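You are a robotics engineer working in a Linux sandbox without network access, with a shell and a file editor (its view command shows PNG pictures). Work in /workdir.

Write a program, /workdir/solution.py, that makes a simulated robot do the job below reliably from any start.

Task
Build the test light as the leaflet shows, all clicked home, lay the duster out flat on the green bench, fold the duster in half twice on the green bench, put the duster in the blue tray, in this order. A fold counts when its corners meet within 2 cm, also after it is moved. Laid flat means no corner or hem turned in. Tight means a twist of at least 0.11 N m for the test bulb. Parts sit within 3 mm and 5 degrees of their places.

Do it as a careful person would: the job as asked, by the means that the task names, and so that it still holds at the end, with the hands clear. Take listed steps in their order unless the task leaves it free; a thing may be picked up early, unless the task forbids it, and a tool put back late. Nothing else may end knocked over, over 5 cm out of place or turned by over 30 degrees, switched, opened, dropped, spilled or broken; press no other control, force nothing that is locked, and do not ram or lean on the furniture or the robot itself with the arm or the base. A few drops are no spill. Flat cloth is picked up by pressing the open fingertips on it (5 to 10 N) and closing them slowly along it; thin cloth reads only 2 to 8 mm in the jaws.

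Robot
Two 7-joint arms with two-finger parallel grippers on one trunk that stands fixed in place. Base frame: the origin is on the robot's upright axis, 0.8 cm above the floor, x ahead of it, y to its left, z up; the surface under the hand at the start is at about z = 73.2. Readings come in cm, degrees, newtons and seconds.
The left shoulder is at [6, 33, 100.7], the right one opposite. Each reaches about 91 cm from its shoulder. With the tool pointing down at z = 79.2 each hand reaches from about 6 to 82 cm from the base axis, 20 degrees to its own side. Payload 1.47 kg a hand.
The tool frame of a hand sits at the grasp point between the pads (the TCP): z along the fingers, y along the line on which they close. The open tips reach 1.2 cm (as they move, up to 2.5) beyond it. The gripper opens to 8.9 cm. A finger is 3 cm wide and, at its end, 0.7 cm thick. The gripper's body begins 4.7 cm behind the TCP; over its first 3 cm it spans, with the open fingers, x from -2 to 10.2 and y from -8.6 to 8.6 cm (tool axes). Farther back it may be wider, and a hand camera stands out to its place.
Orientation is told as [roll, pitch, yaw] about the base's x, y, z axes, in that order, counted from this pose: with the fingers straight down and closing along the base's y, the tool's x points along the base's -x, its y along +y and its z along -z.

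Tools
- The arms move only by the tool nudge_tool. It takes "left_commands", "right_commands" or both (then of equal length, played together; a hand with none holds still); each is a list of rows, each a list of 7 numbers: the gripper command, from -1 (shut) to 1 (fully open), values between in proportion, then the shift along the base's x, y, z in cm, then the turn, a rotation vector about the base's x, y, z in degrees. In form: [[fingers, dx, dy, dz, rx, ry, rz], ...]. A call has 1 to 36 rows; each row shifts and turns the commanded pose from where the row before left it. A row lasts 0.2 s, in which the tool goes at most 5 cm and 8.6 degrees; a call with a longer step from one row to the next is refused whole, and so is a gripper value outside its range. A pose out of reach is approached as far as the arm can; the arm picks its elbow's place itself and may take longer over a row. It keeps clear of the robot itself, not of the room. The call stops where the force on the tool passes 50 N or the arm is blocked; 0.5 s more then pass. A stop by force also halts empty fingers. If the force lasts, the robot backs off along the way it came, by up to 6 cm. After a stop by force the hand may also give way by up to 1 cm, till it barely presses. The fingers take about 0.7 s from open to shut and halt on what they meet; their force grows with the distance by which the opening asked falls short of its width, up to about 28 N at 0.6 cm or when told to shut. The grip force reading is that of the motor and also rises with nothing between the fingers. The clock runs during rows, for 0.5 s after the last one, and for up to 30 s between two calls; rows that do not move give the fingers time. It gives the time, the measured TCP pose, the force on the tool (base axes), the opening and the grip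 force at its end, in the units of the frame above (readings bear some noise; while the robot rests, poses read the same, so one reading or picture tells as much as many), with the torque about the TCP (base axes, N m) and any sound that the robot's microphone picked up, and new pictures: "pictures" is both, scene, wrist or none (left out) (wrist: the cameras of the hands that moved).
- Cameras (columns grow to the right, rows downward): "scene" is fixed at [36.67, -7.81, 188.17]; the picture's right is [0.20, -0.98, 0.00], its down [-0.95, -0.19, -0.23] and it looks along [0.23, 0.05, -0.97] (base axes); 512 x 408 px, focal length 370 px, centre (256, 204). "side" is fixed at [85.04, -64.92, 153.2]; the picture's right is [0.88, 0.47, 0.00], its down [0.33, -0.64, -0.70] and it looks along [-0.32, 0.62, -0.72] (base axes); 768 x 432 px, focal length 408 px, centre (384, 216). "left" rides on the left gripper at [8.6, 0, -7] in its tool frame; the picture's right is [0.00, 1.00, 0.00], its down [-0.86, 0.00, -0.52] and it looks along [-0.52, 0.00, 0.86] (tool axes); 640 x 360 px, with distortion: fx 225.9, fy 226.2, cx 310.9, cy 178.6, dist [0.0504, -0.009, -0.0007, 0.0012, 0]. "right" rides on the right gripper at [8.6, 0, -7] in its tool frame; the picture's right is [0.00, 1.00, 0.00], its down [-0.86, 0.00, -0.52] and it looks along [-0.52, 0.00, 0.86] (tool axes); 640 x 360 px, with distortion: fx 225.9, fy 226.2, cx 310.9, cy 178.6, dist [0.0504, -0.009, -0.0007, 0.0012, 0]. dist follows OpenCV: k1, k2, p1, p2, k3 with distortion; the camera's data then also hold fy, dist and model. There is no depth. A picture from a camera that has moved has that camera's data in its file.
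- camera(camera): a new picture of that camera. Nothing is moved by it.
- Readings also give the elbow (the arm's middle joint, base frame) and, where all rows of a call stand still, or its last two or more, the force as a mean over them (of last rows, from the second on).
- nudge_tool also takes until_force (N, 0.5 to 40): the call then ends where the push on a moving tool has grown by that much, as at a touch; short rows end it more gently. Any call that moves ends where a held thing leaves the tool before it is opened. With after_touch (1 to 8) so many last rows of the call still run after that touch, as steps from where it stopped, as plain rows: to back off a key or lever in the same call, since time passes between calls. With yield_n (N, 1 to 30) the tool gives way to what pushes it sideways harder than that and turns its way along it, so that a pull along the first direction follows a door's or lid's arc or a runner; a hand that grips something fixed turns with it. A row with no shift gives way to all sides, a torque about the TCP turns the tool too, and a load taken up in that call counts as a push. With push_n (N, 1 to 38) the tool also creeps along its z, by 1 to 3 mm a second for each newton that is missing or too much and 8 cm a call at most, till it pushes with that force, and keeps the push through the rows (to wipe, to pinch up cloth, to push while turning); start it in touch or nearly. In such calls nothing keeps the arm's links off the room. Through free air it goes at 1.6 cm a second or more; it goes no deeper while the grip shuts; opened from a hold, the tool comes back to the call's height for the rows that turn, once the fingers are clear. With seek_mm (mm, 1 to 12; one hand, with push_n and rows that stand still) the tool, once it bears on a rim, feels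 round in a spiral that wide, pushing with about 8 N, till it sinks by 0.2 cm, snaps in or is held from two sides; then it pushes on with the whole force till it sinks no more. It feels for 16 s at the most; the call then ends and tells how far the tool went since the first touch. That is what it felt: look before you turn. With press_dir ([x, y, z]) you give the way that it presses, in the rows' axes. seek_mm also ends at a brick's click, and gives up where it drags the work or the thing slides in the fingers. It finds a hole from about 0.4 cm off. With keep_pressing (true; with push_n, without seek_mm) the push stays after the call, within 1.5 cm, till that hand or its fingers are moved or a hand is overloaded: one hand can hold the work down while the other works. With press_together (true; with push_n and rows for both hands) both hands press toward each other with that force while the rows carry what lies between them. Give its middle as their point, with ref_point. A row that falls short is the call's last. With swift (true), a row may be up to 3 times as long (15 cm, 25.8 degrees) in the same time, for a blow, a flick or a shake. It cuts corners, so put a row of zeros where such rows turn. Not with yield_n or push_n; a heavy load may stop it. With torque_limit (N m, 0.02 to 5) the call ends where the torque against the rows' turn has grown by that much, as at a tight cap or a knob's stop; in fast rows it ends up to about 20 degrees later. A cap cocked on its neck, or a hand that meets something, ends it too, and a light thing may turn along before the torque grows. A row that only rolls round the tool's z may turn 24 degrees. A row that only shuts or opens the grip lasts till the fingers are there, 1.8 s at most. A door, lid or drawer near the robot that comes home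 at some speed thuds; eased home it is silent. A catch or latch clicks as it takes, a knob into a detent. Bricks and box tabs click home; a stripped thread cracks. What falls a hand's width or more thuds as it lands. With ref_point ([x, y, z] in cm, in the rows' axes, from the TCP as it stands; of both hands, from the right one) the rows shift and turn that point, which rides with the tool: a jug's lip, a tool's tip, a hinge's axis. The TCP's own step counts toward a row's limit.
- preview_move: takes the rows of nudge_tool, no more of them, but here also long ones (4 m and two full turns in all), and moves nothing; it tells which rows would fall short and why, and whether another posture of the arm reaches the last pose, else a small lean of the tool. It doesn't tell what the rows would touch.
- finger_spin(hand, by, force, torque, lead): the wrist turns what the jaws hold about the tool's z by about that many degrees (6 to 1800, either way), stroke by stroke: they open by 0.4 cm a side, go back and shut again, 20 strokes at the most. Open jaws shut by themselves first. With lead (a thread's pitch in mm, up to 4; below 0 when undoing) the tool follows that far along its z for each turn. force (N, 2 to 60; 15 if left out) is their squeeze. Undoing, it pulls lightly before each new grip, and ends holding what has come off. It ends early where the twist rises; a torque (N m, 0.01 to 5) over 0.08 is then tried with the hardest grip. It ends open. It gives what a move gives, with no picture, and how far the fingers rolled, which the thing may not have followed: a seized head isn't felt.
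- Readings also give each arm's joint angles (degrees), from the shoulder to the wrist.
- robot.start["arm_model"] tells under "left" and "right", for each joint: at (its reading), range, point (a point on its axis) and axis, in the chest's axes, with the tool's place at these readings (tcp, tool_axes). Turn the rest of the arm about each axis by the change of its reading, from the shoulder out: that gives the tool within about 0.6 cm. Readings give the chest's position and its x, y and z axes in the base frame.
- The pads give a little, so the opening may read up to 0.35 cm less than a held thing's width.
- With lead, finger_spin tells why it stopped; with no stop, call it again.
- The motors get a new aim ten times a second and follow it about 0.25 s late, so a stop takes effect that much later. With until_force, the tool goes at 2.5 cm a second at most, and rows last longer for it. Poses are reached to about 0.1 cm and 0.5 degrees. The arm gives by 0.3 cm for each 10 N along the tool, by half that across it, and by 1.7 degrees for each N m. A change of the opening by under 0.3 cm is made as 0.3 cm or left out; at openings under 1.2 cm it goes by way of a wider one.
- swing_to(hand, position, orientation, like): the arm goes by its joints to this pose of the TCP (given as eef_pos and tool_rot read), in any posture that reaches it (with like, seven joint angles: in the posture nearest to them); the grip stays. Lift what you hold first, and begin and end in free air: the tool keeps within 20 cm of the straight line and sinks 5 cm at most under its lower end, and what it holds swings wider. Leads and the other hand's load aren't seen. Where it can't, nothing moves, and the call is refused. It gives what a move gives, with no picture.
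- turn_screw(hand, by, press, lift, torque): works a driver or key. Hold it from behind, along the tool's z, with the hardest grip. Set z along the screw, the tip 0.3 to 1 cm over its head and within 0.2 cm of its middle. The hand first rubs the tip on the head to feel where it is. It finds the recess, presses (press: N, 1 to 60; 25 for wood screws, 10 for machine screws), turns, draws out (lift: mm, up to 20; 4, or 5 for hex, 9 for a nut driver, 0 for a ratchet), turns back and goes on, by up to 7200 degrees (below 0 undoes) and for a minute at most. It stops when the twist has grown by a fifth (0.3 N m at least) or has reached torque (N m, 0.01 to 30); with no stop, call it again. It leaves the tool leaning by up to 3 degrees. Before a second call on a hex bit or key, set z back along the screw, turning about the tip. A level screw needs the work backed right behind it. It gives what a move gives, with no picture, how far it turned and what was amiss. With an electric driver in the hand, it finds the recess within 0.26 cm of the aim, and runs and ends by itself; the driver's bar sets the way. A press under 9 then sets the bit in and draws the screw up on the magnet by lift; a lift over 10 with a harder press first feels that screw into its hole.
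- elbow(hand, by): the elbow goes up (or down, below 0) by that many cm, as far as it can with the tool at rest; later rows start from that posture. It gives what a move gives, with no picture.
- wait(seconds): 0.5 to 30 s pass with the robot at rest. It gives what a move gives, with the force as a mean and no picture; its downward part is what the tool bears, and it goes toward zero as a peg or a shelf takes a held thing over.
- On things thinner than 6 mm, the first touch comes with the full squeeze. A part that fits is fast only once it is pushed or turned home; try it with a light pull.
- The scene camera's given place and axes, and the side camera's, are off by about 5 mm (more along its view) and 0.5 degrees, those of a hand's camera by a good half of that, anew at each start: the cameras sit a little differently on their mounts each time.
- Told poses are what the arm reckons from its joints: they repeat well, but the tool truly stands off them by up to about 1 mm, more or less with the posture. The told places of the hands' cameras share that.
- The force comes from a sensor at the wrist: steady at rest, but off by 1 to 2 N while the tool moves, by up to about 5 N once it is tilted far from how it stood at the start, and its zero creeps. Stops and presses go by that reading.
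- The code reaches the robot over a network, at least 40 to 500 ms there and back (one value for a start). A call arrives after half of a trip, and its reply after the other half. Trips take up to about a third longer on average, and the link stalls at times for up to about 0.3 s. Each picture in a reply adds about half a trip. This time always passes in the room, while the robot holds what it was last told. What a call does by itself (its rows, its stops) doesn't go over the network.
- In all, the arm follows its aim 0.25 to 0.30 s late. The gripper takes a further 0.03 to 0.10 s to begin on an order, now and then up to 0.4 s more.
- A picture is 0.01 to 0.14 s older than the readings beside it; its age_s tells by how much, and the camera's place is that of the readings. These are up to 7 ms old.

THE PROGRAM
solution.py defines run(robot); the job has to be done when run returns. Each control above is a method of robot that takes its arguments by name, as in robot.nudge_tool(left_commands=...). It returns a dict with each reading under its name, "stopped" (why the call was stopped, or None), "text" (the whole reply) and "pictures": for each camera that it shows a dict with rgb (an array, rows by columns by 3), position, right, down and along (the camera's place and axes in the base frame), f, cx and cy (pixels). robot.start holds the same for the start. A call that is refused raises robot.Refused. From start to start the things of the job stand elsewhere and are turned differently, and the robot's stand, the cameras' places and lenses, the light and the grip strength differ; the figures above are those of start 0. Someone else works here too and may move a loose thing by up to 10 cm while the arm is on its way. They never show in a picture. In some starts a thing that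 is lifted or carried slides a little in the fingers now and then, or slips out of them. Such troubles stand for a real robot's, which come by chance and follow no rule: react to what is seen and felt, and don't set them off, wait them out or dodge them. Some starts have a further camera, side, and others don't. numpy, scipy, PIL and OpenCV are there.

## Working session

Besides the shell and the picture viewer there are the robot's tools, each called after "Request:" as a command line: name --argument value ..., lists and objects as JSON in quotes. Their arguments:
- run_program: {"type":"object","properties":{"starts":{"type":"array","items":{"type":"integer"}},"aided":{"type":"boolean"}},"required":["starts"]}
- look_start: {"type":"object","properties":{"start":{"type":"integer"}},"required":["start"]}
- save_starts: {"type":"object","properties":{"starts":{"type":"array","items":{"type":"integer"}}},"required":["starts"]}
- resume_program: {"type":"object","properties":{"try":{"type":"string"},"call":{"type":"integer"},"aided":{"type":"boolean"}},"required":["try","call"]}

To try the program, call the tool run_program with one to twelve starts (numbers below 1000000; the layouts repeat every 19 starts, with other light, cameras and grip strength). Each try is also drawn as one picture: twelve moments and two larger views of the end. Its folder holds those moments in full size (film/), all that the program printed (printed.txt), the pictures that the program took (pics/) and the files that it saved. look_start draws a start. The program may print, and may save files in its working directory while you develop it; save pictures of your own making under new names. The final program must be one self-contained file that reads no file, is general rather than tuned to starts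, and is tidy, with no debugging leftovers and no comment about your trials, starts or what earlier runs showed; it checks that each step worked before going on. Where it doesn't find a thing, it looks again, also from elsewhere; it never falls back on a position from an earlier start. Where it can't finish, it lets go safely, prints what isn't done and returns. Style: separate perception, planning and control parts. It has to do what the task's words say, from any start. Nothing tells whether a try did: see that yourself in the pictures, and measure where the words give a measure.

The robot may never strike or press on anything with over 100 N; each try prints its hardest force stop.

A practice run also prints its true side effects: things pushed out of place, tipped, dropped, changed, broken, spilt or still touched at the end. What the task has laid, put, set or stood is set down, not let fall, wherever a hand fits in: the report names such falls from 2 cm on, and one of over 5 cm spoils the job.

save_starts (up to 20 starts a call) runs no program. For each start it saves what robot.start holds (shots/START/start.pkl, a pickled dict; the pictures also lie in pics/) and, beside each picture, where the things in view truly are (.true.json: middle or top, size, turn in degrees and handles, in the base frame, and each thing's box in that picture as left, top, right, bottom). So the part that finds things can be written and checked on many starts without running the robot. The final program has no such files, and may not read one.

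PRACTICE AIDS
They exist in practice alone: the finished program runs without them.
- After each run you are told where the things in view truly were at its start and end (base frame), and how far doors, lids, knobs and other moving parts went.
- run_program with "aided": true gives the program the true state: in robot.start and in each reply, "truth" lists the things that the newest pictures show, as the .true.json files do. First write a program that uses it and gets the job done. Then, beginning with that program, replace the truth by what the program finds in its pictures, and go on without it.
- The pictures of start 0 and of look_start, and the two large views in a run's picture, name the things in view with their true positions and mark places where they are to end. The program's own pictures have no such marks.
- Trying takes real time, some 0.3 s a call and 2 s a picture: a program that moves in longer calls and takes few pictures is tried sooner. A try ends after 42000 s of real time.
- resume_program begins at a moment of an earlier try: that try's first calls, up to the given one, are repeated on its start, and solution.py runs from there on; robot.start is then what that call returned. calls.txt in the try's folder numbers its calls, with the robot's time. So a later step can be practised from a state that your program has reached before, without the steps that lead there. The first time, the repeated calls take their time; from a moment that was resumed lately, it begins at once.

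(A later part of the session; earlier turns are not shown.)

```bash
cd /workdir; ./cl.sh 135 | cut -c1-150
```

```text
== 135_start39 31 51 64 84 87 95 96 #626
 at edge #634 -24.4 36.4 -0.  -24.4 9.5 0.1 1.4 0.2 3.6
 scoop #638 l 0.16 0.16 y35 z 3.0 2.6
 elbow #640 l -36 -13 -18 171 14 15 27
 plan l+00/2010>30 r+1717/1510>30 w0 c12
 hem #646 -13. 27. -0.4 0.2 -1.0 1.2 true -0.9 14.0 -0.0 -1.2 -12.6 -0.0  0.8 -0.1 1.  -0.8 -0. 0.8
look 39 #653 f1 0.62 v105 1 a0.98 -8.3 26.9 13.2 13.3 27. 28. -6.9 -6.3 -6.8 -7.0 13.4 13.3 -13.3 -13.5 -0.0 0.1 0.1 -0.0
look 39 #662 f1 0.52 v106 1 a0.95 -10.3 34.1 13.2 13.3 26.5 27.3 -6.6 -6.1 -6.7 -6.8 13.2 13.1 -13.6 -13.5 -0.0 0.1 -0.0 -0.5 oh1.0/1.3
look 39 #674 f1 0.57 v108 1 a0.95 -10.7 34.1 13. 13. 26.5 27.3 -6.6 -6.1 -6.7 -6.9 13.2 13.1 -13.5 -13.3 -0.0 0.1 -0.5 -1.0 oh1.4/1.5
 scoop #679 l 0.72 y34 z 3.3 1.3
 plan l+00/2010>30 w180 c3
 hem #683  3. 34. -0.1 -0.5 0.5 1.2 true -20.3 7.9 0.1 -0.1 6.6 -0.0 -0.2 6.1 0.1
look 39 #688 f2 16.42 v112 0 a1.16 -5.3 34.6 12.9 6.6 13.5 14.2 -6.0 -5.5 -5.6 -7.9 8.1 8.1 8.3 -8.0 -0.0 0.1 0.2 -0.0
EXC Done run 2398 run 2241 do_job 2233 finish 2067 look 2412
== 135_start40 30 48 42 59 86 95 97 #608
 at edge #616 -24. 43.6 -0.7 -23.9 16.3 0.2  1. -1.1 4.2
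 scoop #620 l 0.17 0.17 y42 z 3.4 3.4
 plan l+-100/200>30 r+1010/2010>24 w-180 c11
 hem #627 -5. 29. -0.4 -0.1 0.8 0.2 true -0.4 13.6 -0.1 1.1 -13.6 -0.1  0.8 -0. 0.5 0.2 0. 0.4
look 40 #634 f1 0.51 v104 1 a0.99 -11.8 28.5 13.3 13.3 27.4 27.6 -7.0 -6.8 -6.8 -6.7 -13.8 13.4 13.8 -13.4 0.0 0.0 -0.1 -0.1
look 40 #643 f1 0.51 v105 1 a1.00 -10.1 19.9 13.4 13.4 27.3 27.6 -7.0 -6.9 -6.8 -6.7 -13.8 13.3 13.8 -13.4 0.0 0.0 -0.1 -0.1 oh1.6/0.9
 scoop #648 l 0.2 y20 z 2.5 1.7
 plan l-00/2010>30 w180 c3
 hem #652  4. 20. 0.0 -0.2 0.0 0.1 true -0.4 6.9 0.0 0.0 6.8 -0.1
look 40 #657 f2 1.41 v109 1 a0.99 -2.8 20.  13.4 13.6 13.7 13.4 -6.7 -7.0 -6.9 -6.6 7.0 6.0 6.4 5.6 0.0 0.0 -0.1 0.2
look 40 #669 f2 1.33 v111 1 a1.00 -16.9 8.  13.6 13.7 13.7 13.4 -6.6 -6.8 -6.8 -6.7 7.1 6.2 6.6 5.8 -0.1 -0.1 -0.2 0.1 oh1.5/1.3
 scoop #677 l 0.31 y8 z 2.9 2.3 2.2 1.8
 plan l-00/2010>30 w180 c3
look 40 #686 f2 1.26 v115 1 a0.98 -3.5 55.4 13.6 13.3 13.3 13.6 6.4 6.9 6.8 6.5 -7.3 -6.2 -6.5 -6.1 0.5 0.4 0.3 0.6
== 135_start42 27 42 43 70 84 80 96 97 #579
 at edge #587 -24.4 43.8 -0.  -24.1 16.9 0.8  0.6 -1.1 4.1
 scoop #591 l 0.15 0.15 y42 z 3.2 2.9
 elbow #593 l -10 -14 22 168 12 25 88
 plan l+-100/200>30 r+00/2010>30 w-180 c6
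 hem #599 -6. 27. 0.8 -0.4 -0.1 0.0 true 0.7 13.4 -0.1 0.1 -13.7 -0.1  0.8 -0. 0.9 -0.6 0.1 0.5
look 42 #609 f1 0.37 v106 1 a0.99 -12.5 26.5 13.5 13.1 27.3 27.9 -6.8 -7.0 -6.8 -6.8 -13.7 -13.4 13.5 13.5 -0.1 -0.0 -0.0 -0.1
look 42 #621 f1 0.42 v108 1 a0.98 -10.3 23.8 13.4 12.9 27.4 27.5 -6.6 -6.7 -6.7 -6.7 -13.8 -13.4 13.5 13.4 -0.1 -0.0 -0.3 -0.4 oh1.3/1.2
 scoop #626 l 0.15 y24 z 1.9 1.7
 plan l-00/2010>30 w180 c1
 hem #630  3. 24. 1.0 -0.8 0.5 0.1 true 0.9 -6.6 -0.1 0.6 -6.8 -0.0
look 42 #635 f2 2.18 v112 1 a1.01 -2.4 23.5 13.8 14.1 13.4 13.6 -6.1 -6.2 -7.3 -7.2 -7.1 -6.7 -5.6 -5.3 -0.1 -0.1 0.3 0.3
look 42 #647 f2 2.28 v114 1 a1.02 -17.2 21.8 13.9 14.2 13.8 13.4 -6.0 -6.1 -7.3 -7.3 -7.1 -6.8 -5.6 -5.3 -0.1 -0.1 0.3 0.3 oh1.8/2.0
 scoop #655 l 0.33 y22 z 3.1 2.9 1.4
 plan l-00/2010>30 w90 c2
look 42 #667 f2 2.77 v119 1 a0.98 -2.7 56.3 13.4 13.8 13.9 13.4 7.5 7.2 5.8 5.4 -5.4 -5.9 -7.0 -7.1 0.3 0.3 0.8 0.8
== 135_start43 33 59 89 96 96 96 96 96 96 96 96 96 96 96 96 96 96 96 96 96 96 96 96 96 96 96 96 96 96 96 96 96 96 96 96 96 96 96 96 96 96 96 96 96 96 
PRINT #552 The duster: the hands cant reach its corners; looking again.
PRINT #555 The duster: the hands cant reach its corners; looking again.
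PRINT #558 The duster: the hands cant reach its corners; looking again.
PRINT #561 The duster: the hands cant reach its corners; looking again.
PRINT #564 The duster: the hands cant reach its corners; looking again.
PRINT #567 The duster: the hands cant reach its corners; looking again.
PRINT #570 The duster: the hands cant reach its corners; looking again.
PRINT #573 The duster: the hands cant reach its corners; looking again.
PRINT #576 The duster: the hands cant reach its corners; looking again.
PRINT #579 The duster: the hands cant reach its corners; looking again.
PRINT #582 The duster: the hands cant reach its corners; looking again.
PRINT #585 The duster: the hands cant reach its corners; looking again.
PRINT #588 The duster: the hands cant reach its corners; looking again.
PRINT #591 The duster: the hands cant reach its corners; looking again.
PRINT #594 The duster: the hands cant reach its corners; looking again.
PRINT #597 The duster: the hands cant reach its corners; looking again.
PRINT #600 The duster: the hands cant reach its corners; looking again.
PRINT #603 The duster: the hands cant reach its corners; looking again.
PRINT #606 The duster: the hands cant reach its corners; looking again.
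PRINT #609 The duster: the hands cant reach its corners; looking again.
PRINT #612 The duster: the hands cant reach its corners; looking again.
PRINT #615 The duster: the hands cant reach its corners; looking again.
PRINT #618 The duster: the hands cant reach its corners; looking again.
PRINT #621 The duster: the hands cant reach its corners; looking again.
PRINT #624 The duster: the hands cant reach its corners; looking again.
PRINT #627 The duster: the hands cant reach its corners; looking again.
PRINT #630 The duster: the hands cant reach its corners; looking again.
PRINT #633 The duster: the hands cant reach its corners; looking again.
PRINT #636 The duster: the hands cant reach its corners; looking again.
PRINT #639 The duster: the hands cant reach its corners; looking again.
PRINT #642 The duster: the hands cant reach its corners; looking again.
PRINT #645 The duster: the hands cant reach its corners; looking again.
PRINT #648 The duster: the hands cant reach its corners; looking again.
PRINT #651 The duster: the hands cant reach its corners; looking again.
PRINT #654 The duster: the hands cant reach its corners; looking again.
PRINT #657 The duster: the hands cant reach its corners; looking again.
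PRINT #660 The duster: the hands cant reach its corners; looking again.
PRINT #663 The duster: the hands cant reach its corners; looking again.
PRINT #666 The duster: the hands cant reach its corners; looking again.
PRINT #669 The duster: the hands cant reach its corners; looking again.
PRINT #672 The duster: the hands cant reach its corners; looking again.
PRINT #675 The duster: the hands cant reach its corners; looking again.
PRINT #675 Stopped because the duster wont take its shape. Not done: lay the duster flat fold it twice and put it in the tray.
== 135_start44 36 57 69 89 95 96 #584
 at edge #593 -24.2 36.2 0.  -24.2 9.9 -0.1 1. 0.6 3.7
 # 596 nudge_tool STOPPED stopped in row 1 left hand: the arm was blocked forearm on something outside; the commanded pose is now the measured one
PRINT #596 The duster: stopped in row 1 left hand: the arm was blocked forearm on something outside; the commanded pose is now the measured one; looki
 # 597 nudge_tool STOPPED stopped in row 2 left hand: the arm was blocked forearm on something outside; the commanded pose is now the measured one
PRINT #597 Stopped because stopped in row 2 left hand: the arm was blocked forearm on something outside; the commanded pose is now the measured one. N
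 # 598 nudge_tool STOPPED stopped in row 3 left hand: the arm was blocked forearm on something outside; the commanded pose is now the measured one
PRINT #598 The left hand isnt parked: stopped in row 3 left hand: the arm was blocked forearm on something outside; the commanded pose is now the meas
== 135_start45 32 50 73 83 96 #580
 at edge #588 -24.3 36.4 -1.  -24.3 9.5 0.  2.9 0.9 5. 
 scoop #592 l 0.16 0.16 y35 z 3.4 2.5
 elbow #594 r  70 3 -17 154 -21 17 152
 plan l-170/20-12>30 r-100/1510>12 w-180 c27
 hem #600 -6. 27. 0.3 -0.2 1.9 0.2 true 0.4 13.8 0.0 2.3 -13.6 -0.1 -0.4 -0.1 0.2  0.6 -0.1 1.1
 #601 heard: pop
look 45 #608 f1 0.75 v99 1 a0.98 -11.8 26.1 13.4 13.3 27. 27.6 -7.3 -6.9 -7.4 -6.8 -13.4 13.2 13.7 -13.7 0.0 0.1 -0.1 -0.1
look 45 #617 f1 0.81 v100 1 a1.00 -11. 20.3 13.4 13.4 27.3 27.5 -6.7 -6.5 -7.0 -6.2 -13.5 13.3 13.9 -13.6 -0.1 0.1 -0.1 -0.3 oh1.9/1.9
 scoop #622 l 0.2 y20 z 2.8 2.5
 plan l-00/2010>30 w179 c0
 hem #626  3. 20. 0.0 -0.2 0.1 0.2 true 0.3 7.0 -0.1 -0.3 6.5 0.1
look 45 #631 f2 1.04 v104 1 a0.99 -4. 20.1 13.4 13.9 13.5 13.5 -6.8 -6.5 -7.0 -6.5 6.2 6.6 7.0 6.1 0.1 0.0 -0.1 0.2
look 45 #643 f2 1.22 v106 1 a0.99 -17.5 16.1 13.6 13.9 13.4 13.5 -7.0 -6.7 -7.0 -6.6 5.9 6.4 6.8 5.9 -0.1 -0.1 -0.6 0.1 oh1.5/2.0
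 scoop #651 l 0.33 y16 z 2.5 2.5 1.8 1.7
 plan l-00/2010>30 w180 c3
look 45 #660 f2 0.62 v110 1 a0.96 -4.5 55.9 14. 13.2 13.2 12.7 7.0 6.8 6.9 6.8 -6.6 -6.8 -7.0 -6.5 0.5 0.4 0.3 0.6
== 135_start46 29 66 82 91 97 #597
 at edge #605 -24. 43.9 -0.6 -24.3 16.6 -0.1 1.1 0.2 4.9
 scoop #609 l 0.15 0.15 y42 z 3.0 2.7
 elbow #611 l -16 -20 11 172 7 28 81
 plan l+-100/200>30 r+00/2010>12 w-180 c15
 hem #617 -6. 27. 0.1 -0.6 1.0 0.1 true -0.1 13.3 0.4 1.3 -13.8 0.0  0.9 -0. 1.1 -0.5 -0. 1. 
look 46 #624 f1 0.32 v103 1 a1.00 -11.9 26.3 13.1 13.4 27.2 27.6 -6.9 -7.0 -6.9 -6.7 -13.5 13.6 13.9 -13.4 0.1 0.1 0.0 0.0
look 46 #633 f1 0.36 v104 1 a0.98 -10.4 19.5 13.3 12.9 26.9 27.2 -6.8 -6.9 -6.9 -6.6 -13.5 13.2 13.5 -13.4 0.3 0.1 0.0 0.0 oh1.2/-0.8
look 46 #642 f1 0.41 v105 1 a0.99 -10.5 19.9 13.2 13.2 26.9 27.5 -6.8 -6.9 -6.9 -6.6 -13.7 13.3 13.7 -13.6 0.0 0.1 0.0 -0.2 oh1.7/1.6
 scoop #647 l 0.2 y20 z 2.5 2.2
 plan l-00/2010>30 w179 c1
 hem #651  3. 20. -0.1 -0.2 0.1 0.2 true -0.1 6.9 0.1 0.2 6.9 0.0
look 46 #656 f2 0.85 v109 1 a0.99 -3.4 19.8 13.4 13.6 13.8 13.4 -6.3 -6.9 -6.8 -6.5 6.9 6.4 6.7 6.2 0.2 0.1 0.0 0.3
look 46 #668 f2 0.82 v111 1 a0.99 -17.2 14.1 13.5 13.5 13.8 13.4 -6.5 -7.0 -6.9 -6.7 6.8 6.2 6.6 6.0 0.1 -0.1 -0.3 0.1 oh1.5/1.4
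 scoop #676 l 0.33 y14 z 2.8 2.4 2.2 2.2
 elbow #678 l  28 -2 17 157 -21 19 -25
 plan l-00/2010>18 w-0 c3
look 46 #685 f2 0.87 v115 1 a0.98 -1.2 55.  13.6 13.5 13.5 13.3 -6.3 -7.1 -6.9 -6.5 6.9 6.5 6.8 6.3 0.6 0.5 0.4 0.7
== 135_start49 36 50 58 89 96 #586
 at edge #595 -24.2 36.7 0.1 -24.2 9.8 -0.1 0.3 0.1 3.7
 scoop #599 l 0.16 0.16 y35 z 3.4 2.9
 plan l+-100/2010>30 r+00/2010>30 w-180 c4
 hem #606 -6. 27. 1.9 0.1 1.0 0.8 true 2.1 14.1 -0.0 1.2 -12.8 0.4 1.1 0. 1.  -0.5 -0. 0.5
look 49 #616 f1 1.23 v100 1 a0.99 -11.1 27.4 13.5 13.3 27.4 28.1 -7.4 -6.3 -7.2 -6.2 -13.4 -13.7 13.1 13.6 -0.0 0.4 0.1 0.1
look 49 #625 f1 1.15 v101 1 a1.00 -10.4 20.  13.6 13.4 27.8 28.4 -7.3 -6.3 -7.2 -6.1 -13.5 -13.9 13.1 13.6 -0.0 0.4 -0.0 -0.1 oh1.7/1.0
 scoop #630 l 0.21 y20 z 2.7 2.6
 plan l-00/2010>24 w-179 c1
 hem #634  3. 20. 0.8 -0.2 -0.5 -0.2 true 0.1 -6.2 0.4 -0.3 -7.3 -0.0
look 49 #639 f2 1.14 v105 1 a1.01 -3.2 20.1 13.8 13.2 13.8 14.2 -7.0 -6.0 -6.9 -6.2 -6.7 -7.1 -7.1 -6.7 -0.0 0.1 0.2 0.3
look 49 #651 f2 1.15 v107 1 a1.01 -17.3 17.9 13.8 13.4 13.8 14.  -7.0 -6.0 -6.8 -6.3 -6.8 -7.2 -7.0 -6.6 -0.3 0.1 0.2 0.3 oh1.7/1.6
 scoop #659 l 0.32 y18 z 2.7 2.6 2.2 1.3
 plan l-00/2010>24 w180 c3
look 49 #668 f2 1.75 v111 1 a0.99 -3.6 54.9 13.4 13.7 13.8 13.3 7.3 5.6 6.8 6.6 6.7 7.3 7.0 6.5 0.4 0.5 0.6 0.7
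== 135_start50 36 52 70 82 97 #622
 at edge #630 -24. 37.1 -0.8 -24.3 10. 0.   0.5 -0.3 5.8
 scoop #634 l 0.15 0.15 y35 z 4.3 2.8
 plan l-240/15-12>30 r+100/2010>24 w-180 c25
 hem #641 -3. 27. -0.9 0.4 0.2 0.9 true -0.7 14.3 0.1 0.5 -12.9 -0.1 -0.6 -0. -0.6  1.1 -0. 0.8
look 50 #652 f1 1.61 v105 1 a0.98 -9.7 27.4 13.2 13.1 27.3 27.5 -7.1 -7.2 -7.2 -6.4 -13.6 12.1 13.7 -13.6 0.2 0.4 -0.1 -0.1
look 50 #664 f1 1.61 v107 1 a0.99 -10.5 20.1 13.3 13.4 27.1 27.1 -6.8 -7.2 -7.3 -6.2 -13.6 12.4 13.9 -13.4 -0.0 0.4 -0.1 -0.2 oh1.7/1.3
 scoop #669 l 0.2 y20 z 2.8 2.5
 plan l-00/2010>30 w179 c0
 hem #673  3. 20. 0.0 -0.1 0.4 0.5 true 0.4 7.3 -0.1 -1.1 7.2 0.4
look 50 #678 f2 1.46 v111 1 a0.99 -3.4 20.1 13.4 13.9 13.3 13.4 -6.9 -6.9 -6.9 -6.3 6.5 5.6 7.1 5.8 -0.0 0.2 -0.1 0.4
look 50 #690 f2 1.71 v113 1 a0.97 -17.2 17.9 13.4 13.6 13.1 13.4 -6.6 -6.8 -6.6 -6.3 6.8 5.4 7.0 5.9 -0.1 -0.1 -0.7 0.1 oh1.5/1.3
 scoop #698 l 0.32 y18 z 2.8 2.6 2.6 1.9
 plan l-00/2010>12 w-0 c8
look 50 #706 f2 1.65 v117 1 a0.97 -1.5 55.1 13.5 13.6 13.1 13.4 -6.4 -7.2 -7.1 -6.3 7.0 5.6 7.0 6.1 0.4 0.5 0.3 0.6
== 135_start51 26 40 92 93 97 #584
 at edge #592 -24.1 43.9 -0.6 -24.7 16.6 0.3  1.3 -0.3 4.6
 scoop #596 l 0.15 0.15 y42 z 3.6 2.7
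 plan l+-100/2010>12 r+00/2010>30 w0 c13
 hem #603 -13. 27. 0.9 -1.8 2.6 -1.1 true 0.6 11.9 0.0 2.5 -15.0 0.0 0.5 0. 0.2 -0.5 0.1 1. 
look 51 #610 f1 1.02 v102 1 a0.99 -4.9 25.7 13.6 12.3 27.4 28.  -7.0 -6.5 -6.8 -6.6 13.6 -13.2 -14.2 13.0 0.1 0.1 0.0 0.0
look 51 #619 f1 0.99 v103 1 a0.99 -10.3 19.8 13.6 12.4 27.8 27.9 -6.6 -6.3 -6.7 -6.2 13.8 -13.1 -14.0 13.2 -0.2 0.1 0.0 -0.2 oh1.4/1.0
 scoop #624 l 0.2 y20 z 2.5 1.8
 plan l-00/2010>30 w180 c1
 hem #628  4. 20. 1.0 -0.4 0.0 0.9 true -0.9 -6.3 0.1 -0.0 -6.7 0.0
look 51 #633 f2 2.13 v107 1 a1.02 -2.5 20.  13.9 13.6 13.7 13.8 -6.7 -6.7 -7.1 -6.4 -6.8 -5.3 -6.0 -5.6 1.6 0.1 0.0 1.6
look 51 #645 f2 1.99 v109 1 a1.00 -17.2 14.2 14.4 13.2 13.4 13.6 -6.9 -7.0 -6.9 -6.8 -7.1 -5.6 -6.4 -6.1 0.0 -1.4 -0.8 0.4 oh1.6/1.6
 scoop #662 l 0.35 y14 z 4.3 4.2 1.1
 elbow #664 l  11 0 21 158 -25 15 -30
 plan l-00/2010>30 w90 c2
look 51 #671 f2 2.10 v116 1 a0.97 -1.9 54.1 13.2 13.4 13.5 13.4 6.9 5.4 5.8 6.0 -6.6 -5.2 -4.9 -6.4 0.8 0.4 0.4 1.3
== 135_start52 32 54 86 94 96 97 96 97 97 97 94 98 97 98 97 98 97 97 97 96 98 97 98 98 97 97 96 98 96 99 98 98 96 98 98 98 #1103
 at edge #616 -24. 37.2 -0.9 -21.2 10.2 -0.1 1. 0.5 3.3
 scoop #620 l 0.15 0.0 y35 z 2.9
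PRINT #621 The duster: its hem wasnt caught; looking again.
 at edge #644 -24. 36. -0.5 -21. 9.8 0.  0.7 0.8 4.1
 scoop #648 l 0.15 0.0 y33 z 3.1
PRINT #649 The duster: its hem wasnt caught; looking again.
 at edge #678 -24.1 36. -0.7 -21.5 9.7 -0.2 1.1 0.5 4. 
 scoop #682 l 0.15 0.0 y35 z 2.6
PRINT #683 The duster: its hem wasnt caught; looking again.
 at edge #798 -24.7 36.4 -0.4 -22.1 9.9 -0.1 0.7 0.5 3.1
 scoop #802 l 0.15 0.0 y34 z 3.0
PRINT #803 The duster: its hem wasnt caught; looking again.
 at edge #858 -24.6 36.6 -0.7 -22.2 10.4 -0.2 1.4 0.4 3.5
 scoop #862 l 0.15 0.0 y35 z 2.9
PRINT #863 The duster: its hem wasnt caught; looking again.
 at edge #883 -24. 36.3 -0.7 -22.6 10.3 -0.1 0.6 0.2 1.9
 scoop #887 l 0.15 0.0 y34 z 3.0
PRINT #888 The duster: its hem wasnt caught; looking again.
 at edge #916 -24.5 36.5 -0.5 -22.4 10.3 -0.2 1.1 0. 4.5
 scoop #920 l 0.15 0.0 y35 z 3.0
PRINT #921 The duster: its hem wasnt caught; looking again.
 at edge #976 -24.3 36.7 -0.8 -20.9 10.1 -0.1 0.9 0.6 5.1
 scoop #980 l 0.15 0.0 y35 z 3.2
PRINT #981 The duster: its hem wasnt caught; looking again.
 at edge #1015 -24.4 36.3 -0.3 -21.3 10.1 -0.1 0.9 0. 3.2
 scoop #1019 l 0.15 0.0 y35 z 3.1
PRINT #1020 The duster: its hem wasnt caught; looking again.
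 at edge #1075 -24.3 36.7 -0.9 -22.4 10.4 -0.2 1. 0.3 3.5
 scoop #1079 l 0.15 0.0 y35 z 3.0
PRINT #1080 The duster: its hem wasnt caught; looking again.
 at edge #1111 -24.1 36.6 -1.  -24.1 9.7 -0.3 1. 1.3 6. 
 scoop #1115 l 0.15 0.15 y35 z 2.9 2.7
 plan l-00/2010>30 r+00/2010>30 w-180 c2
 hem #1122 -6. 27. 1.0 -0.9 1.2 -0.4 true 1.1 13.2 0.1 1.3 -14.3 0.1 -1.2 0. 1.  0. 0.1 1.1
look 52 #1129 f1 0.77 v175 1 a1.00 -11.3 26.1 13.4 13.4 27.2 27.9 -6.7 -6.6 -6.9 -6.5 -13.5 13.2 13.9 -13.7 0.2 0.2 0.1 0.1
look 52 #1138 f1 0.68 v176 1 a1.00 -10.3 29.9 13.3 13.3 27.4 27.5 -6.7 -6.5 -6.8 -6.6 -13.5 13.4 14.0 -13.6 0.1 0.2 0.1 -0.1 oh1.8/1.3
 scoop #1143 l 0.18 y30 z 2.7 2.3
 plan l-00/2010>24 w180 c1
 hem #1147  4. 30. 0.0 -0.4 0.3 0.2 true 0.1 6.8 0.1 -0.4 6.5 0.2
look 52 #1152 f2 0.83 v180 1 a1.01 -3. 30. 13.5 13.8 13.6 13.5 -6.6 -6.5 -6.9 -6.7 6.9 6.1 6.7 6.1 0.3 0.2 0.1 0.4
look 52 #1164 f2 1.10 v182 1 a1.01 -17.3 26.1 13.5 13.8 13.6 13.5 -6.6 -6.5 -6.7 -6.9 6.9 6.1 6.7 6.0 -0.0 -0.2 -0.7 0.2 oh1.7/1.5
 scoop #1172 l 0.22 y26 z 2.6 1.9 1.7 1.5
 plan l-00/2010>12 w-0 c6
look 52 #1179 f2 2.34 v186 1 a0.99 -0.4 55.2 13.7 13.7 13.4 13.5 -6.5 -6.6 -8.1 -6.7 7.0 6.3 5.2 6.3 0.9 0.7 0.8 1.4
== 135_start54 29 43 46 55 58 75 96 #665
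 at edge #673 -24. 39.9 0.  -24.2 13.1 0.   0.5 -0.1 6.5
 #676 SHORT left hand out of reach approached as far as the arm can: row 3 row 3: the arm would meet the robots body; short by 0.4 cm and 3.0 degrees
 scoop #677 l 0.15 0.15 y39 z 2.5 2.5
 plan l+-240/15-12>12 r+00/2010>30 w0 c24
 hem #684 -9. 27. -1.0 -0.8 -1.1 0.0 true -1.2 13.1 0.0 -1.3 -14.0 0.0  0.5 -0. 1.4 -0.6 0. 1.4
look 54 #695 f1 0.96 v105 1 a0.99 -3.5 26.4 13.2 13.3 26.9 27.9 -6.1 -6.2 -7.1 -6.7 13.0 -13.3 -13.6 13.5 0.1 0.2 0.0 0.0
look 54 #707 f1 1.10 v107 1 a1.00 -10.3 20.  13.4 13.4 27.2 27.9 -6.0 -6.0 -7.0 -6.4 13.2 -13.3 -13.7 13.5 0.0 0.2 0.0 -0.4 oh1.6/1.0
PRINT #710 The duster: it has moved; looking again.
look 54 #714 f1 1.10 v109 1 a1.00 -10.3 20.  13.4 13.4 27.2 28.  -6.0 -6.0 -7.0 -6.4 13.2 -13.3 -13.7 13.5 0.0 0.2 0.0 -0.4 oh1.6/1.0
PRINT #717 The duster: it has moved; looking again.
look 54 #721 f1 1.10 v111 1 a1.00 -10.3 20.  13.3 13.5 27.2 28.  -5.9 -6.1 -7.1 -6.3 13.3 -13.3 -13.6 13.6 0.0 0.2 0.0 -0.4 oh1.7/1.0
PRINT #724 The duster: it has moved; looking again.
look 54 #728 f1 1.10 v113 1 a1.00 -10.3 20.  13.3 13.4 27.2 28.  -6.0 -6.0 -7.0 -6.4 13.2 -13.3 -13.7 13.5 0.0 0.2 0.0 -0.4 oh1.8/1.0
PRINT #731 The duster: it has moved; looking again.
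look 54 #735 f1 1.10 v115 1 a1.00 -10.3 20.  13.3 13.5 27.2 28.  -6.0 -6.0 -7.0 -6.4 13.2 -13.3 -13.7 13.5 0.0 0.2 0.0 -0.4 oh1.6/1.0
PRINT #738 The duster: it has moved; looking again.
look 54 #742 f1 1.10 v117 1 a1.00 -10.3 20.  13.3 13.5 27.2 28.  -5.9 -6.1 -7.1 -6.3 13.3 -13.2 -13.6 13.6 0.0 0.2 0.0 -0.4 oh1.6/1.0
PRINT #745 The duster: it has moved; looking again.
look 54 #749 f1 1.10 v119 1 a1.01 -10.3 20.  13.4 13.5 27.2 28.  -6.0 -6.0 -7.0 -6.4 13.2 -13.3 -13.7 13.5 0.0 0.2 0.0 -0.4 oh1.6/1.0
PRINT #752 The duster: it has moved; looking again.
look 54 #756 f1 1.10 v121 1 a1.00 -10.3 20.  13.4 13.5 27.1 28.  -6.0 -6.0 -7.0 -6.4 13.2 -13.3 -13.7 13.5 0.0 0.2 0.0 -0.4 oh1.7/1.0
PRINT #759 The duster: it has moved; looking again.
look 54 #763 f1 1.10 v123 1 a1.00 -10.3 20.  13.4 13.5 27.1 28.  -6.0 -5.9 -6.9 -6.5 13.2 -13.3 -13.7 13.5 0.0 0.2 0.0 -0.4 oh1.7/1.0
PRINT #766 The duster: it has moved; looking again.
look 54 #770 f1 1.10 v125 1 a1.00 -10.3 20.  13.3 13.5 27.2 28.  -6.0 -6.0 -7.0 -6.4 13.2 -13.3 -13.7 13.5 0.0 0.2 0.0 -0.4 oh1.7/1.0
PRINT #773 The duster: it has moved; looking again.
look 54 #777 f1 1.10 v127 1 a1.00 -10.3 20.  13.3 13.5 27.2 28.  -5.8 -6.1 -7.1 -6.3 13.3 -13.3 -13.6 13.6 0.0 0.2 0.0 -0.4 oh1.7/1.0
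PRINT #780 The duster: it has moved; looking again.
look 54 #784 f1 1.10 v129 1 a1.00 -10.3 20.  13.3 13.5 27.2 28.1 -5.9 -6.0 -7.1 -6.3 13.3 -13.3 -13.7 13.6 0.0 0.2 0.0 -0.4 oh1.6/1.0
PRINT #787 The duster: it has moved; looking again.
look 54 #791 f1 1.10 v131 1 a1.00 -10.3 20.  13.2 13.5 27.1 28.  -6.0 -6.0 -7.0 -6.4 13.2 -13.3 -13.7 13.5 0.0 0.2 0.0 -0.4 oh1.7/1.0
PRINT #794 The duster: it has moved; looking again.
look 54 #798 f1 1.10 v133 1 a1.00 -10.3 20.  13.3 13.5 27.2 28.  -6.0 -6.0 -7.0 -6.4 13.2 -13.3 -13.7 13.5 0.0 0.2 0.0 -0.4 oh1.6/1.0
PRINT #801 The duster: it has moved; looking again.
look 54 #805 f1 1.10 v135 1 a1.00 -10.3 20.  13.4 13.5 27.2 28.  -6.0 -6.0 -7.0 -6.4 13.2 -13.3 -13.7 13.5 0.0 0.2 0.0 -0.4 oh1.7/1.0
PRINT #808 The duster: it has moved; looking again.
look 54 #812 f1 1.10 v137 1 a1.00 -10.3 20.  13.3 13.5 27.1 28.  -6.0 -6.0 -7.0 -6.4 13.2 -13.3 -13.7 13.5 0.0 0.2 0.0 -0.4 oh1.8/1.0
PRINT #815 The duster: it has moved; looking again.
look 54 #819 f1 1.10 v139 1 a1.00 -10.3 20.  13.2 13.5 27.2 28.  -6.0 -6.0 -7.0 -6.4 13.2 -13.3 -13.7 13.5 0.0 0.2 0.0 -0.4 oh1.6/1.0
PRINT #822 The duster: it has moved; looking again.
look 54 #826 f1 1.10 v141 1 a1.00 -10.3 20.  13.3 13.5 27.2 28.  -6.0 -6.0 -7.0 -6.4 13.2 -13.3 -13.7 13.5 0.0 0.2 0.0 -0.4 oh1.7/1.0
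PRINT #829 The duster: it has moved; looking again.
look 54 #833 f1 1.10 v143 1 a1.00 -10.3 20.  13.2 13.4 27.1 28.  -6.0 -6.0 -7.0 -6.4 13.2 -13.3 -13.7 13.5 0.0 0.2 0.0 -0.4 oh1.8/1.0
PRINT #836 The duster: it has moved; looking again.
look 54 #840 f1 1.10 v145 1 a1.00 -10.3 20.  13.4 13.5 27.2 28.  -6.0 -6.0 -7.0 -6.4 13.2 -13.3 -13.7 13.5 0.0 0.2 0.0 -0.4 oh1.7/1.0
PRINT #843 The duster: it has moved; looking again.
look 54 #847 f1 1.10 v147 1 a1.00 -10.3 20.  13.3 13.5 27.2 28.  -6.0 -6.0 -7.0 -6.4 13.2 -13.3 -13.7 13.5 0.0 0.2 0.0 -0.4 oh1.6/1.0
PRINT #850 The duster: it has moved; looking again.
look 54 #854 f1 1.10 v149 1 a1.00 -10.3 20.  13.4 13.5 27.2 27.9 -6.0 -6.0 -7.0 -6.4 13.2 -13.3 -13.7 13.5 0.0 0.2 0.0 -0.4 oh1.7/1.0
PRINT #857 The duster: it has moved; looking again.
look 54 #861 f1 1.10 v151 1 a1.00 -10.3 20.  13.3 13.5 27.2 28.  -6.0 -6.0 -7.0 -6.4 13.2 -13.3 -13.7 13.5 0.0 0.2 0.0 -0.4 oh1.7/1.0
PRINT #864 The duster: it has moved; looking again.
look 54 #868 f1 1.10 v153 1 a1.00 -10.3 20.  13.4 13.5 27.1 28.  -6.0 -6.0 -7.0 -6.4 13.2 -13.3 -13.7 13.5 0.0 0.2 0.0 -0.4 oh1.7/1.0
PRINT #871 The duster: it has moved; looking again.
look 54 #875 f1 1.10 v155 1 a1.00 -10.3 20.  13.3 13.4 27.2 28.  -6.0 -6.0 -7.0 -6.4 13.2 -13.3 -13.7 13.5 0.0 0.2 0.0 -0.4 oh1.7/1.0
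PRINT #878 The duster: it has moved; looking again.
look 54 #882 f1 1.10 v157 1 a1.01 -10.3 20.  13.3 13.5 27.2 28.  -6.0 -6.0 -7.0 -6.4 13.2 -13.3 -13.7 13.5 0.0 0.2 0.0 -0.4 oh1.7/1.0
PRINT #885 The duster: it has moved; looking again.
look 54 #889 f1 1.10 v159 1 a1.00 -10.3 20.  13.3 13.5 27.2 28.  -6.0 -6.0 -7.0 -6.4 13.2 -13.3 -13.7 13.5 0.0 0.2 0.0 -0.4 oh1.7/1.0
PRINT #892 The duster: it has moved; looking again.
look 54 #896 f1 1.10 v161 1 a1.00 -10.3 20.  13.3 13.4 27.2 27.9 -6.0 -6.0 -7.0 -6.4 13.2 -13.3 -13.7 13.6 0.0 0.2 0.0 -0.4 oh1.7/1.0
PRINT #899 The duster: it has moved; looking again.
look 54 #903 f1 1.10 v163 1 a1.01 -10.3 20.  13.4 13.5 27.2 28.  -6.0 -6.0 -7.0 -6.4 13.3 -13.3 -13.7 13.6 0.0 0.2 0.0 -0.4 oh1.7/1.0
PRINT #906 The duster: it has moved; looking again.
look 54 #910 f1 1.10 v165 1 a1.00 -10.3 20.  13.4 13.5 27.1 28.  -5.9 -6.0 -7.0 -6.4 13.2 -13.3 -13.7 13.5 0.0 0.2 0.0 -0.4 oh1.7/1.0
PRINT #913 The duster: it has moved; looking again.
look 54 #917 f1 1.10 v167 1 a1.00 -10.3 20.  13.3 13.5 27.2 28.  -6.0 -6.0 -7.0 -6.4 13.2 -13.3 -13.7 13.5 0.0 0.2 0.0 -0.4 oh1.6/1.0
PRINT #920 The duster: it has moved; looking again.
look 54 #924 f1 1.10 v169 1 a1.01 -10.3 20.  13.4 13.5 27.2 28.  -6.0 -6.0 -7.0 -6.4 13.2 -13.3 -13.7 13.5 0.0 0.2 0.0 -0.4 oh1.7/1.0
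PRINT #927 The duster: it has moved; looking again.
look 54 #931 f1 1.10 v171 1 a1.00 -10.3 20.  13.3 13.4 27.2 28.  -6.0 -6.0 -7.0 -6.4 13.2 -13.3 -13.7 13.5 0.0 0.2 0.0 -0.4 oh1.6/1.0
PRINT #934 The duster: it has moved; looking again.
look 54 #938 f1 1.10 v173 1 a1.00 -10.3 20.  13.3 13.5 27.1 28.  -6.0 -6.0 -7.0 -6.4 13.2 -13.3 -13.7 13.5 0.0 0.2 0.0 -0.4 oh1.7/1.0
PRINT #941 The duster: it has moved; looking again.
look 54 #945 f1 1.10 v175 1 a1.00 -10.3 20.  13.4 13.5 27.2 28.  -6.0 -6.0 -7.0 -6.4 13.2 -13.3 -13.7 13.5 0.0 0.2 0.0 -0.4 oh1.6/1.0
PRINT #948 The duster: it has moved; looking again.
look 54 #952 f1 1.10 v177 1 a1.00 -10.3 20.  13.3 13.4 27.2 28.  -6.0 -6.0 -7.0 -6.4 13.2 -13.3 -13.7 13.5 0.0 0.2 0.0 -0.4 oh1.7/1.0
PRINT #955 The duster: it has moved; looking again.
look 54 #959 f1 1.10 v179 1 a1.00 -10.3 20.  13.3 13.5 27.2 28.  -5.9 -6.1 -7.1 -6.3 13.3 -13.3 -13.6 13.6 0.0 0.2 0.0 -0.4 oh1.6/1.0
PRINT #962 The duster: it has moved; looking again.
PRINT #963 Stopped because the duster wont take its shape. Not done: lay the duster flat fold it twice and put it in the tray.
```

```bash
cd /workdir && cat > cl.sh <<'E'
#!/bin/bash
# cloth log digest: cl.sh RUN [pattern] [max lines]
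for d in /workdir/runs/$1*; do echo "== $(basename $d) $(grep ' f0 ' $d/log.txt | head -16 | awk '{printf "%s ",substr($6,3)} END {print $4}')"; sed -n '/ look /,$p' $d/log.txt | uniq | grep -v ' f0 ' | grep -E "${2:-.}" | cut -c6-175 | sed "s/  */ /g; s/[][,'()]//g" | head -${3:-18}; done
E
cat >> dev/w2.py <<'E'
_lg=Hand.let_go; _M=[0]
def lg(h):
    _M[0]+=_TOP[0]>0
    if _M[0]>8: raise Done
    _lg(h)
Hand.let_go=lg
E
sed -i "s|'%s%s%d,%d/%d,%d>%d'|'%s%s%d:%d/%d:%d>%d'|" dev/trace.py
grep -h "inspect\|latch" runs/135_start45/log.txt | grep -i "holder\|latch" | tail -3 | cut -c1-150
cat > dev/y1.py <<'E'
def run(robot):
    L,l,r,F=rig(robot); T=Team(l); a=12.4; sp=Space(np.array([[99.,0,0]]),68.7)
    r.move(shifted(r.aim,(0,-15,0)))
    for y,roll,(lean,last) in itertools.product((23.5,30),(0,10,-10,-17),((20,10),(20,0),(20,-12),(15,-12))):
        if (lean,last)==(20,10): done=False
        if done: continue
        for facing in (1,-1):
            s=Scoop(l,a,facing,roll,0,lean,last); P=s.taking((-24.2,y,0),BACK,[(7,4),(12,10)]); J,ok=l.arm.solve(F@P)
            if J[:,3].max()<179 and abs(J[:,6]).max()<170: break
        else: continue
        done=True; o=[]
        try:
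            press=raised(s.pressing((-24.2,y,0),BACK),2.5)
            for attempt in range(2):
                try: l.swing(shifted(press,(5,0,2)),l.arm.solve(F@shifted(press,(5,0,2))[None])[0][0]); break
                except Refusal: l.move(shifted(l.aim,(10,0,6)))
            l.move(press)
            T.move([P[0]],opening=8.8,step=.3); o.append(l.read('joint angles'))
            l.move(P[1],step=.35); o.append(l.read('joint angles'))
            T.glide(P[2:5,None],Scoop.OPENINGS[2:5],.5); o.append(l.read('joint angles'))
            T.glide(P[5:9,None],Scoop.OPENINGS[5:],.3); o.append(l.read('joint angles'))
            l.move(*P[9:],step=2.5); o.append(l.read('joint angles')); e=''
        except Mishap as x:
            e=str(x)[-80:-44]; z=L.call('elbow',hand='left',by=15); e+=' | '+extra(z)[:60]+str(l.read('joint angles')[:3].round()); l.move(raised(l.pose,4))
        o=np.array(o).round().astype(int).reshape(-1,7)
        log(y,facing,roll,lean,last,'m6 %.0f m4 %.0f e%.0f'%(J[:,5].min(),J[:,3].max(),sp.elbow_room(l,J).min()),'j3',o[:,2],'j4',o[:,3].max(initial=0),e)
E
./build.sh dev/y1.py
```

```text
 310  latch #177 True
 330  latch #184 True
 351  latch #200 True
```

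Request:
run_program --starts '[17,6,5,16]' --aided true

```text
start 17: the program ran to its end; ended at 153 s after 58 calls; force stops 0; side effects: none; picture: runs/136_start17/film.png
truly, at the start (base frame, cm): skirt ring middle [47.5, -20.7, 75.0], turned -105.0 degrees; bulb holder middle [44.0, -10.1, 76.1], turned 86.0 degrees; test bulb middle [66.4, -5.6, 78.0], turned -78.0 degrees; switch module middle [49.1, -14.3, 75.2], turned -2.0 degrees; fuse bridge middle [70.8, 1.2, 74.8], turned 74.0 degrees; pilot neon middle [49.3, -0.8, 74.8], turned -160.0 degrees; probe terminal middle [47.4, -4.8, 74.8], turned -27.0 degrees; duster middle [58.9, 19.4, 75.6], its own corners [[50.6, 23.6, 74.1], [56.0, 15.1, 74.2], [63.3, 19.4, 76.8], [64.8, 29.7, 74.2]], 29% lying open; green bench top [72.4, -30.2, 74.1], turned -90.0 degrees; blue tray top [57.7, 43.3, 74.5], turned -90.0 degrees; solder reel middle [58.9, -42.2, 78.4], turned -90.0 degrees; folded beige shorts middle [55.6, -44.7, 76.5], turned -89.0 degrees; folded beige shorts middle [53.8, -46.2, 74.8], turned -92.0 degrees; red tape middle [52.4, -50.7, 78.2], turned -90.0 degrees; blue tray middle [57.7, 43.3, 75.5], turned -90.0 degrees
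truly, at the end (base frame, cm): skirt ring middle [47.5, -20.7, 75.0], turned -105.0 degrees; bulb holder middle [44.0, -10.1, 76.1], turned 86.0 degrees; test bulb middle [66.4, -5.6, 78.0], turned -78.0 degrees; switch module middle [49.1, -14.3, 75.2], turned -2.0 degrees; fuse bridge middle [70.8, 1.2, 74.8], turned 74.0 degrees; pilot neon middle [49.3, -0.8, 74.8], turned -160.0 degrees; probe terminal middle [47.4, -4.8, 74.8], turned -27.0 degrees; duster middle [58.9, 19.4, 75.6], its own corners [[50.6, 23.6, 74.1], [56.0, 15.1, 74.2], [63.3, 19.4, 76.8], [64.8, 29.7, 74.2]], 29% lying open; green bench top [72.4, -30.2, 74.1], turned -90.0 degrees; blue tray top [57.7, 43.3, 74.5], turned -90.0 degrees; blue tray middle [57.7, 43.3, 75.5], turned -90.0 degrees; solder reel middle [58.9, -42.2, 78.4], turned -90.0 degrees; folded beige shorts middle [55.6, -44.7, 76.5], turned -89.0 degrees; red tape middle [52.4, -50.7, 78.2], turned -90.0 degrees; folded beige shorts middle [53.8, -46.2, 74.8], turned -92.0 degrees

start 6: the program ran to its end; ended at 114 s after 50 calls; force stops 0; side effects: none; picture: runs/136_start6/film.png
truly, at the start (base frame, cm): skirt ring middle [47.5, -4.3, 74.2], turned 3.0 degrees; bulb holder middle [40.4, -2.6, 75.3], turned -11.0 degrees; test bulb middle [72.0, 1.7, 75.3], turned 21.0 degrees; switch module middle [41.1, -23.0, 74.5], turned 96.0 degrees; fuse bridge middle [62.0, 1.8, 74.0], turned -10.0 degrees; pilot neon middle [47.3, 10.0, 74.0], turned 140.0 degrees; probe terminal middle [36.1, -18.9, 74.0], turned -36.0 degrees; duster middle [52.6, 18.7, 75.2], its own corners [[45.4, 25.4, 73.4], [49.7, 16.0, 73.5], [53.0, 5.6, 76.9], [63.3, 25.9, 73.4]], 36% lying open; green bench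 top [67.9, -27.5, 73.3], turned -87.0 degrees; blue tray top [49.5, 45.3, 73.7], turned -87.0 degrees; blue tray middle [49.5, 45.3, 74.7], turned -87.0 degrees; solder reel middle [55.0, -40.1, 77.7], turned -87.0 degrees; folded beige shorts middle [51.9, -42.8, 75.7], turned -86.0 degrees; folded beige shorts middle [50.1, -44.4, 74.1], turned -89.0 degrees; red tape middle [48.9, -48.9, 77.5], turned -87.0 degrees
truly, at the end (base frame, cm): skirt ring middle [47.5, -4.3, 74.2], turned 3.0 degrees; bulb holder middle [40.4, -2.6, 75.3], turned -11.0 degrees; test bulb middle [72.0, 1.7, 75.3], turned 21.0 degrees; switch module middle [41.1, -23.0, 74.5], turned 96.0 degrees; fuse bridge middle [62.0, 1.8, 74.0], turned -10.0 degrees; pilot neon middle [47.3, 10.0, 74.0], turned 140.0 degrees; probe terminal middle [36.1, -18.9, 74.0], turned -36.0 degrees; duster middle [52.6, 18.7, 75.2], its own corners [[45.4, 25.4, 73.4], [49.7, 16.0, 73.5], [53.0, 5.6, 76.9], [63.3, 25.9, 73.4]], 36% lying open; green bench top [67.9, -27.5, 73.3], turned -87.0 degrees; blue tray top [49.5, 45.3, 73.7], turned -87.0 degrees; blue tray middle [49.5, 45.3, 74.7], turned -87.0 degrees; solder reel middle [55.0, -40.1, 77.7], turned -87.0 degrees; folded beige shorts middle [51.9, -42.8, 75.7], turned -86.0 degrees; red tape middle [48.9, -48.9, 77.5], turned -87.0 degrees; folded beige shorts middle [50.1, -44.4, 74.1], turned -89.0 degrees; dish middle [73.8, -45.2, 74.4], turned -87.0 degrees

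start 5: the program ran to its end; ended at 24 s after 8 calls; force stops 0; side effects: none; picture: runs/136_start5/film.png
truly, at the start (base frame, cm): skirt ring middle [34.1, -12.0, 74.2], turned -160.0 degrees; bulb holder middle [29.0, -4.1, 75.3], turned -80.0 degrees; test bulb middle [33.4, 5.0, 75.2], turned -70.0 degrees; switch module middle [57.0, -8.7, 74.5], turned -85.0 degrees; fuse bridge middle [56.2, 11.4, 74.0], turned 114.0 degrees; pilot neon middle [35.3, -5.8, 74.0], turned -128.0 degrees; probe terminal middle [56.9, -20.8, 74.0], turned -84.0 degrees; duster middle [44.5, 18.4, 75.1], its own corners [[37.2, 25.3, 75.2], [37.8, 15.9, 73.4], [40.6, 6.2, 76.1], [52.0, 22.4, 73.4]], 33% lying open; green bench top [56.7, -27.3, 73.3], turned -94.0 degrees; blue tray top [46.3, 47.0, 73.7], turned -94.0 degrees; solder reel middle [42.4, -38.4, 77.6], turned -94.0 degrees; leaflet middle [73.6, -11.8, 86.6], turned -103.0 degrees; blue tray middle [46.3, 47.0, 74.7], turned -94.0 degrees; folded beige shorts middle [39.0, -40.8, 75.7], turned -92.0 degrees; folded beige shorts middle [37.1, -42.1, 74.1], turned -95.0 degrees; red tape middle [35.4, -46.5, 77.5], turned -94.0 degrees
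truly, at the end (base frame, cm): skirt ring middle [34.1, -12.0, 74.2], turned -160.0 degrees; bulb holder middle [29.0, -4.1, 75.3], turned -80.0 degrees; test bulb middle [33.4, 5.0, 75.2], turned -70.0 degrees; switch module middle [57.0, -8.7, 74.5], turned -85.0 degrees; fuse bridge middle [56.2, 11.4, 74.0], turned 114.0 degrees; pilot neon middle [35.3, -5.8, 74.0], turned -128.0 degrees; probe terminal middle [56.9, -20.8, 74.0], turned -84.0 degrees; duster middle [44.5, 18.4, 75.1], its own corners [[37.2, 25.3, 75.2], [37.8, 15.9, 73.4], [40.6, 6.2, 76.1], [52.0, 22.4, 73.4]], 33% lying open; green bench top [56.7, -27.3, 73.3], turned -94.0 degrees; blue tray top [46.3, 47.0, 73.7], turned -94.0 degrees; blue tray middle [46.3, 47.0, 74.7], turned -94.0 degrees; solder reel middle [42.4, -38.4, 77.6], turned -94.0 degrees; folded beige shorts middle [39.0, -40.8, 75.7], turned -92.0 degrees; folded beige shorts middle [37.1, -42.1, 74.1], turned -95.0 degrees; red tape middle [35.4, -46.5, 77.5], turned -94.0 degrees; dish middle [60.5, -45.6, 74.4], turned -94.0 degrees

start 16: the program ran to its end; ended at 35 s after 15 calls; force stops 0; side effects: none; picture: runs/136_start16/film.png
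truly, at the start (base frame, cm): skirt ring middle [36.4, 0.4, 75.1], turned -64.0 degrees; bulb holder middle [54.6, 24.3, 76.2], turned 142.0 degrees; test bulb middle [41.4, 13.3, 76.1], turned 180.0 degrees; switch module middle [35.3, 30.5, 75.4], turned 71.0 degrees; fuse bridge middle [44.9, 21.2, 74.9], turned 59.0 degrees; pilot neon middle [65.0, 25.9, 74.9], turned 72.0 degrees; probe terminal middle [67.9, 19.6, 74.9], turned -24.0 degrees; duster middle [48.5, 39.1, 75.8], its own corners [[38.8, 40.5, 74.3], [46.3, 34.9, 74.3], [50.8, 37.5, 77.3], [50.8, 50.3, 74.5]], 29% lying open; green bench top [67.2, -4.9, 74.2], turned -78.0 degrees; blue tray top [36.8, 63.7, 74.6], turned -78.0 degrees; solder reel middle [56.6, -19.5, 78.6], turned -78.0 degrees; folded beige shorts middle [54.0, -22.7, 76.6], turned -76.0 degrees; folded beige shorts middle [52.5, -24.5, 75.0], turned -79.0 degrees; red tape middle [52.1, -29.2, 78.4], turned -78.0 degrees; blue tray middle [36.8, 63.7, 75.6], turned -78.0 degrees
truly, at the end (base frame, cm): skirt ring middle [36.4, 0.4, 75.1], turned -64.0 degrees; bulb holder middle [54.6, 24.3, 76.2], turned 142.0 degrees; test bulb middle [41.4, 13.3, 76.1], turned 180.0 degrees; switch module middle [35.3, 30.5, 75.4], turned 71.0 degrees; fuse bridge middle [44.9, 21.2, 74.9], turned 59.0 degrees; pilot neon middle [65.0, 25.9, 74.9], turned 72.0 degrees; probe terminal middle [67.9, 19.6, 74.9], turned -24.0 degrees; duster middle [48.5, 39.1, 75.8], its own corners [[38.8, 40.5, 74.3], [46.3, 34.9, 74.3], [50.8, 37.5, 77.3], [50.8, 50.3, 74.5]], 29% lying open; green bench top [67.2, -4.9, 74.2], turned -78.0 degrees; blue tray top [36.8, 63.7, 74.6], turned -78.0 degrees; blue tray middle [36.8, 63.7, 75.6],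 turned -78.0 degrees; solder reel middle [56.6, -19.5, 78.6], turned -78.0 degrees; folded beige shorts middle [54.0, -22.7, 76.6], turned -76.0 degrees; red tape middle [52.1, -29.2, 78.4], turned -78.0 degrees; folded beige shorts middle [52.5, -24.5, 75.0], turned -79.0 degrees; dish middle [76.0, -21.4, 75.3], turned -78.0 degrees
```

```bash
cd /workdir && for k in 17 6 5 16; do echo == $k; ./lg.sh 136_start$k 14 190 | grep -v STOPPED; done
```

```text
== 17
23.5 -1 0 20 10 m6 -0 m4 164 e23 j3 -6 -9 -5 -5 -8 j4 164 
23.5 -1 10 20 10 m6 11 m4 164 e23 j3 -1 -4 -1 -5 -8 j4 164 
23.5 1 -10 20 10 m6 1 m4 164 e23 j3 -11 -13 -10 -3 -6 j4 164 
23.5 1 -17 20 10 m6 11 m4 164 e23 j3 -13 -12 -12 -1 -4 j4 164 
30 1 0 20 10 m6 -17 m4 171 e24 j3  -6 -63 -49 -46 -50 j4 168 
30 -1 10 20 10 m6 9 m4 166 e23 j3 -22 -23 -21 -29 -31 j4 166 
30 1 -10 20 10 m6 6 m4 166 e24 j3 -36 -40 -42 -20 -22 j4 166 
30 1 -17 20 10 m6 10 m4 166 e24 j3 -35 -34 -35 -13 -15 j4 166 
== 6
23.5 -1 0 20 10 m6 -25 m4 179 e21 j3  10 14 -1 -11 -24 j4 177 
23.5 -1 10 20 10 m6 9 m4 177 e21 j3 23 46 31 5 -7 j4 177 
23.5 1 -10 15 -12 m6 -23 m4 178 e19 j3  -4 -14 -9 15 13 j4 171 
23.5 1 -17 20 10 m6 9 m4 177 e20 j3 -40 j4 178 ocked forearm on something outside | left hand out of reach approached as far as the arm can: ro 53. -20. -48.
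30 -1 10 20 0 m6 10 m4 173 e23 j3  12 45 24 -9 -10 j4 174 
30 1 -10 20 0 m6 5 m4 174 e21 j3 -12 -13 -79 j4 172 ocked forearm on something outside | left hand out of reach approached as far as the arm can: ro 93. -17. -87.
30 1 -17 20 0 m6 15 m4 172 e23 j3 -24 -38 -32 11 10 j4 173 
== 5
30 1 -17 20 -12 m6 22 m4 176 e24 j3  -23 -114 -92 -75 -70 j4 176 
== 16
30 1 -10 20 -12 m6 19 m4 178 e27 j3  -17 -102 -83 -70 -64 j4 177 
30 1 -17 20 -12 m6 29 m4 174 e25 j3 -24 -50 -31 3 6 j4 177 
```

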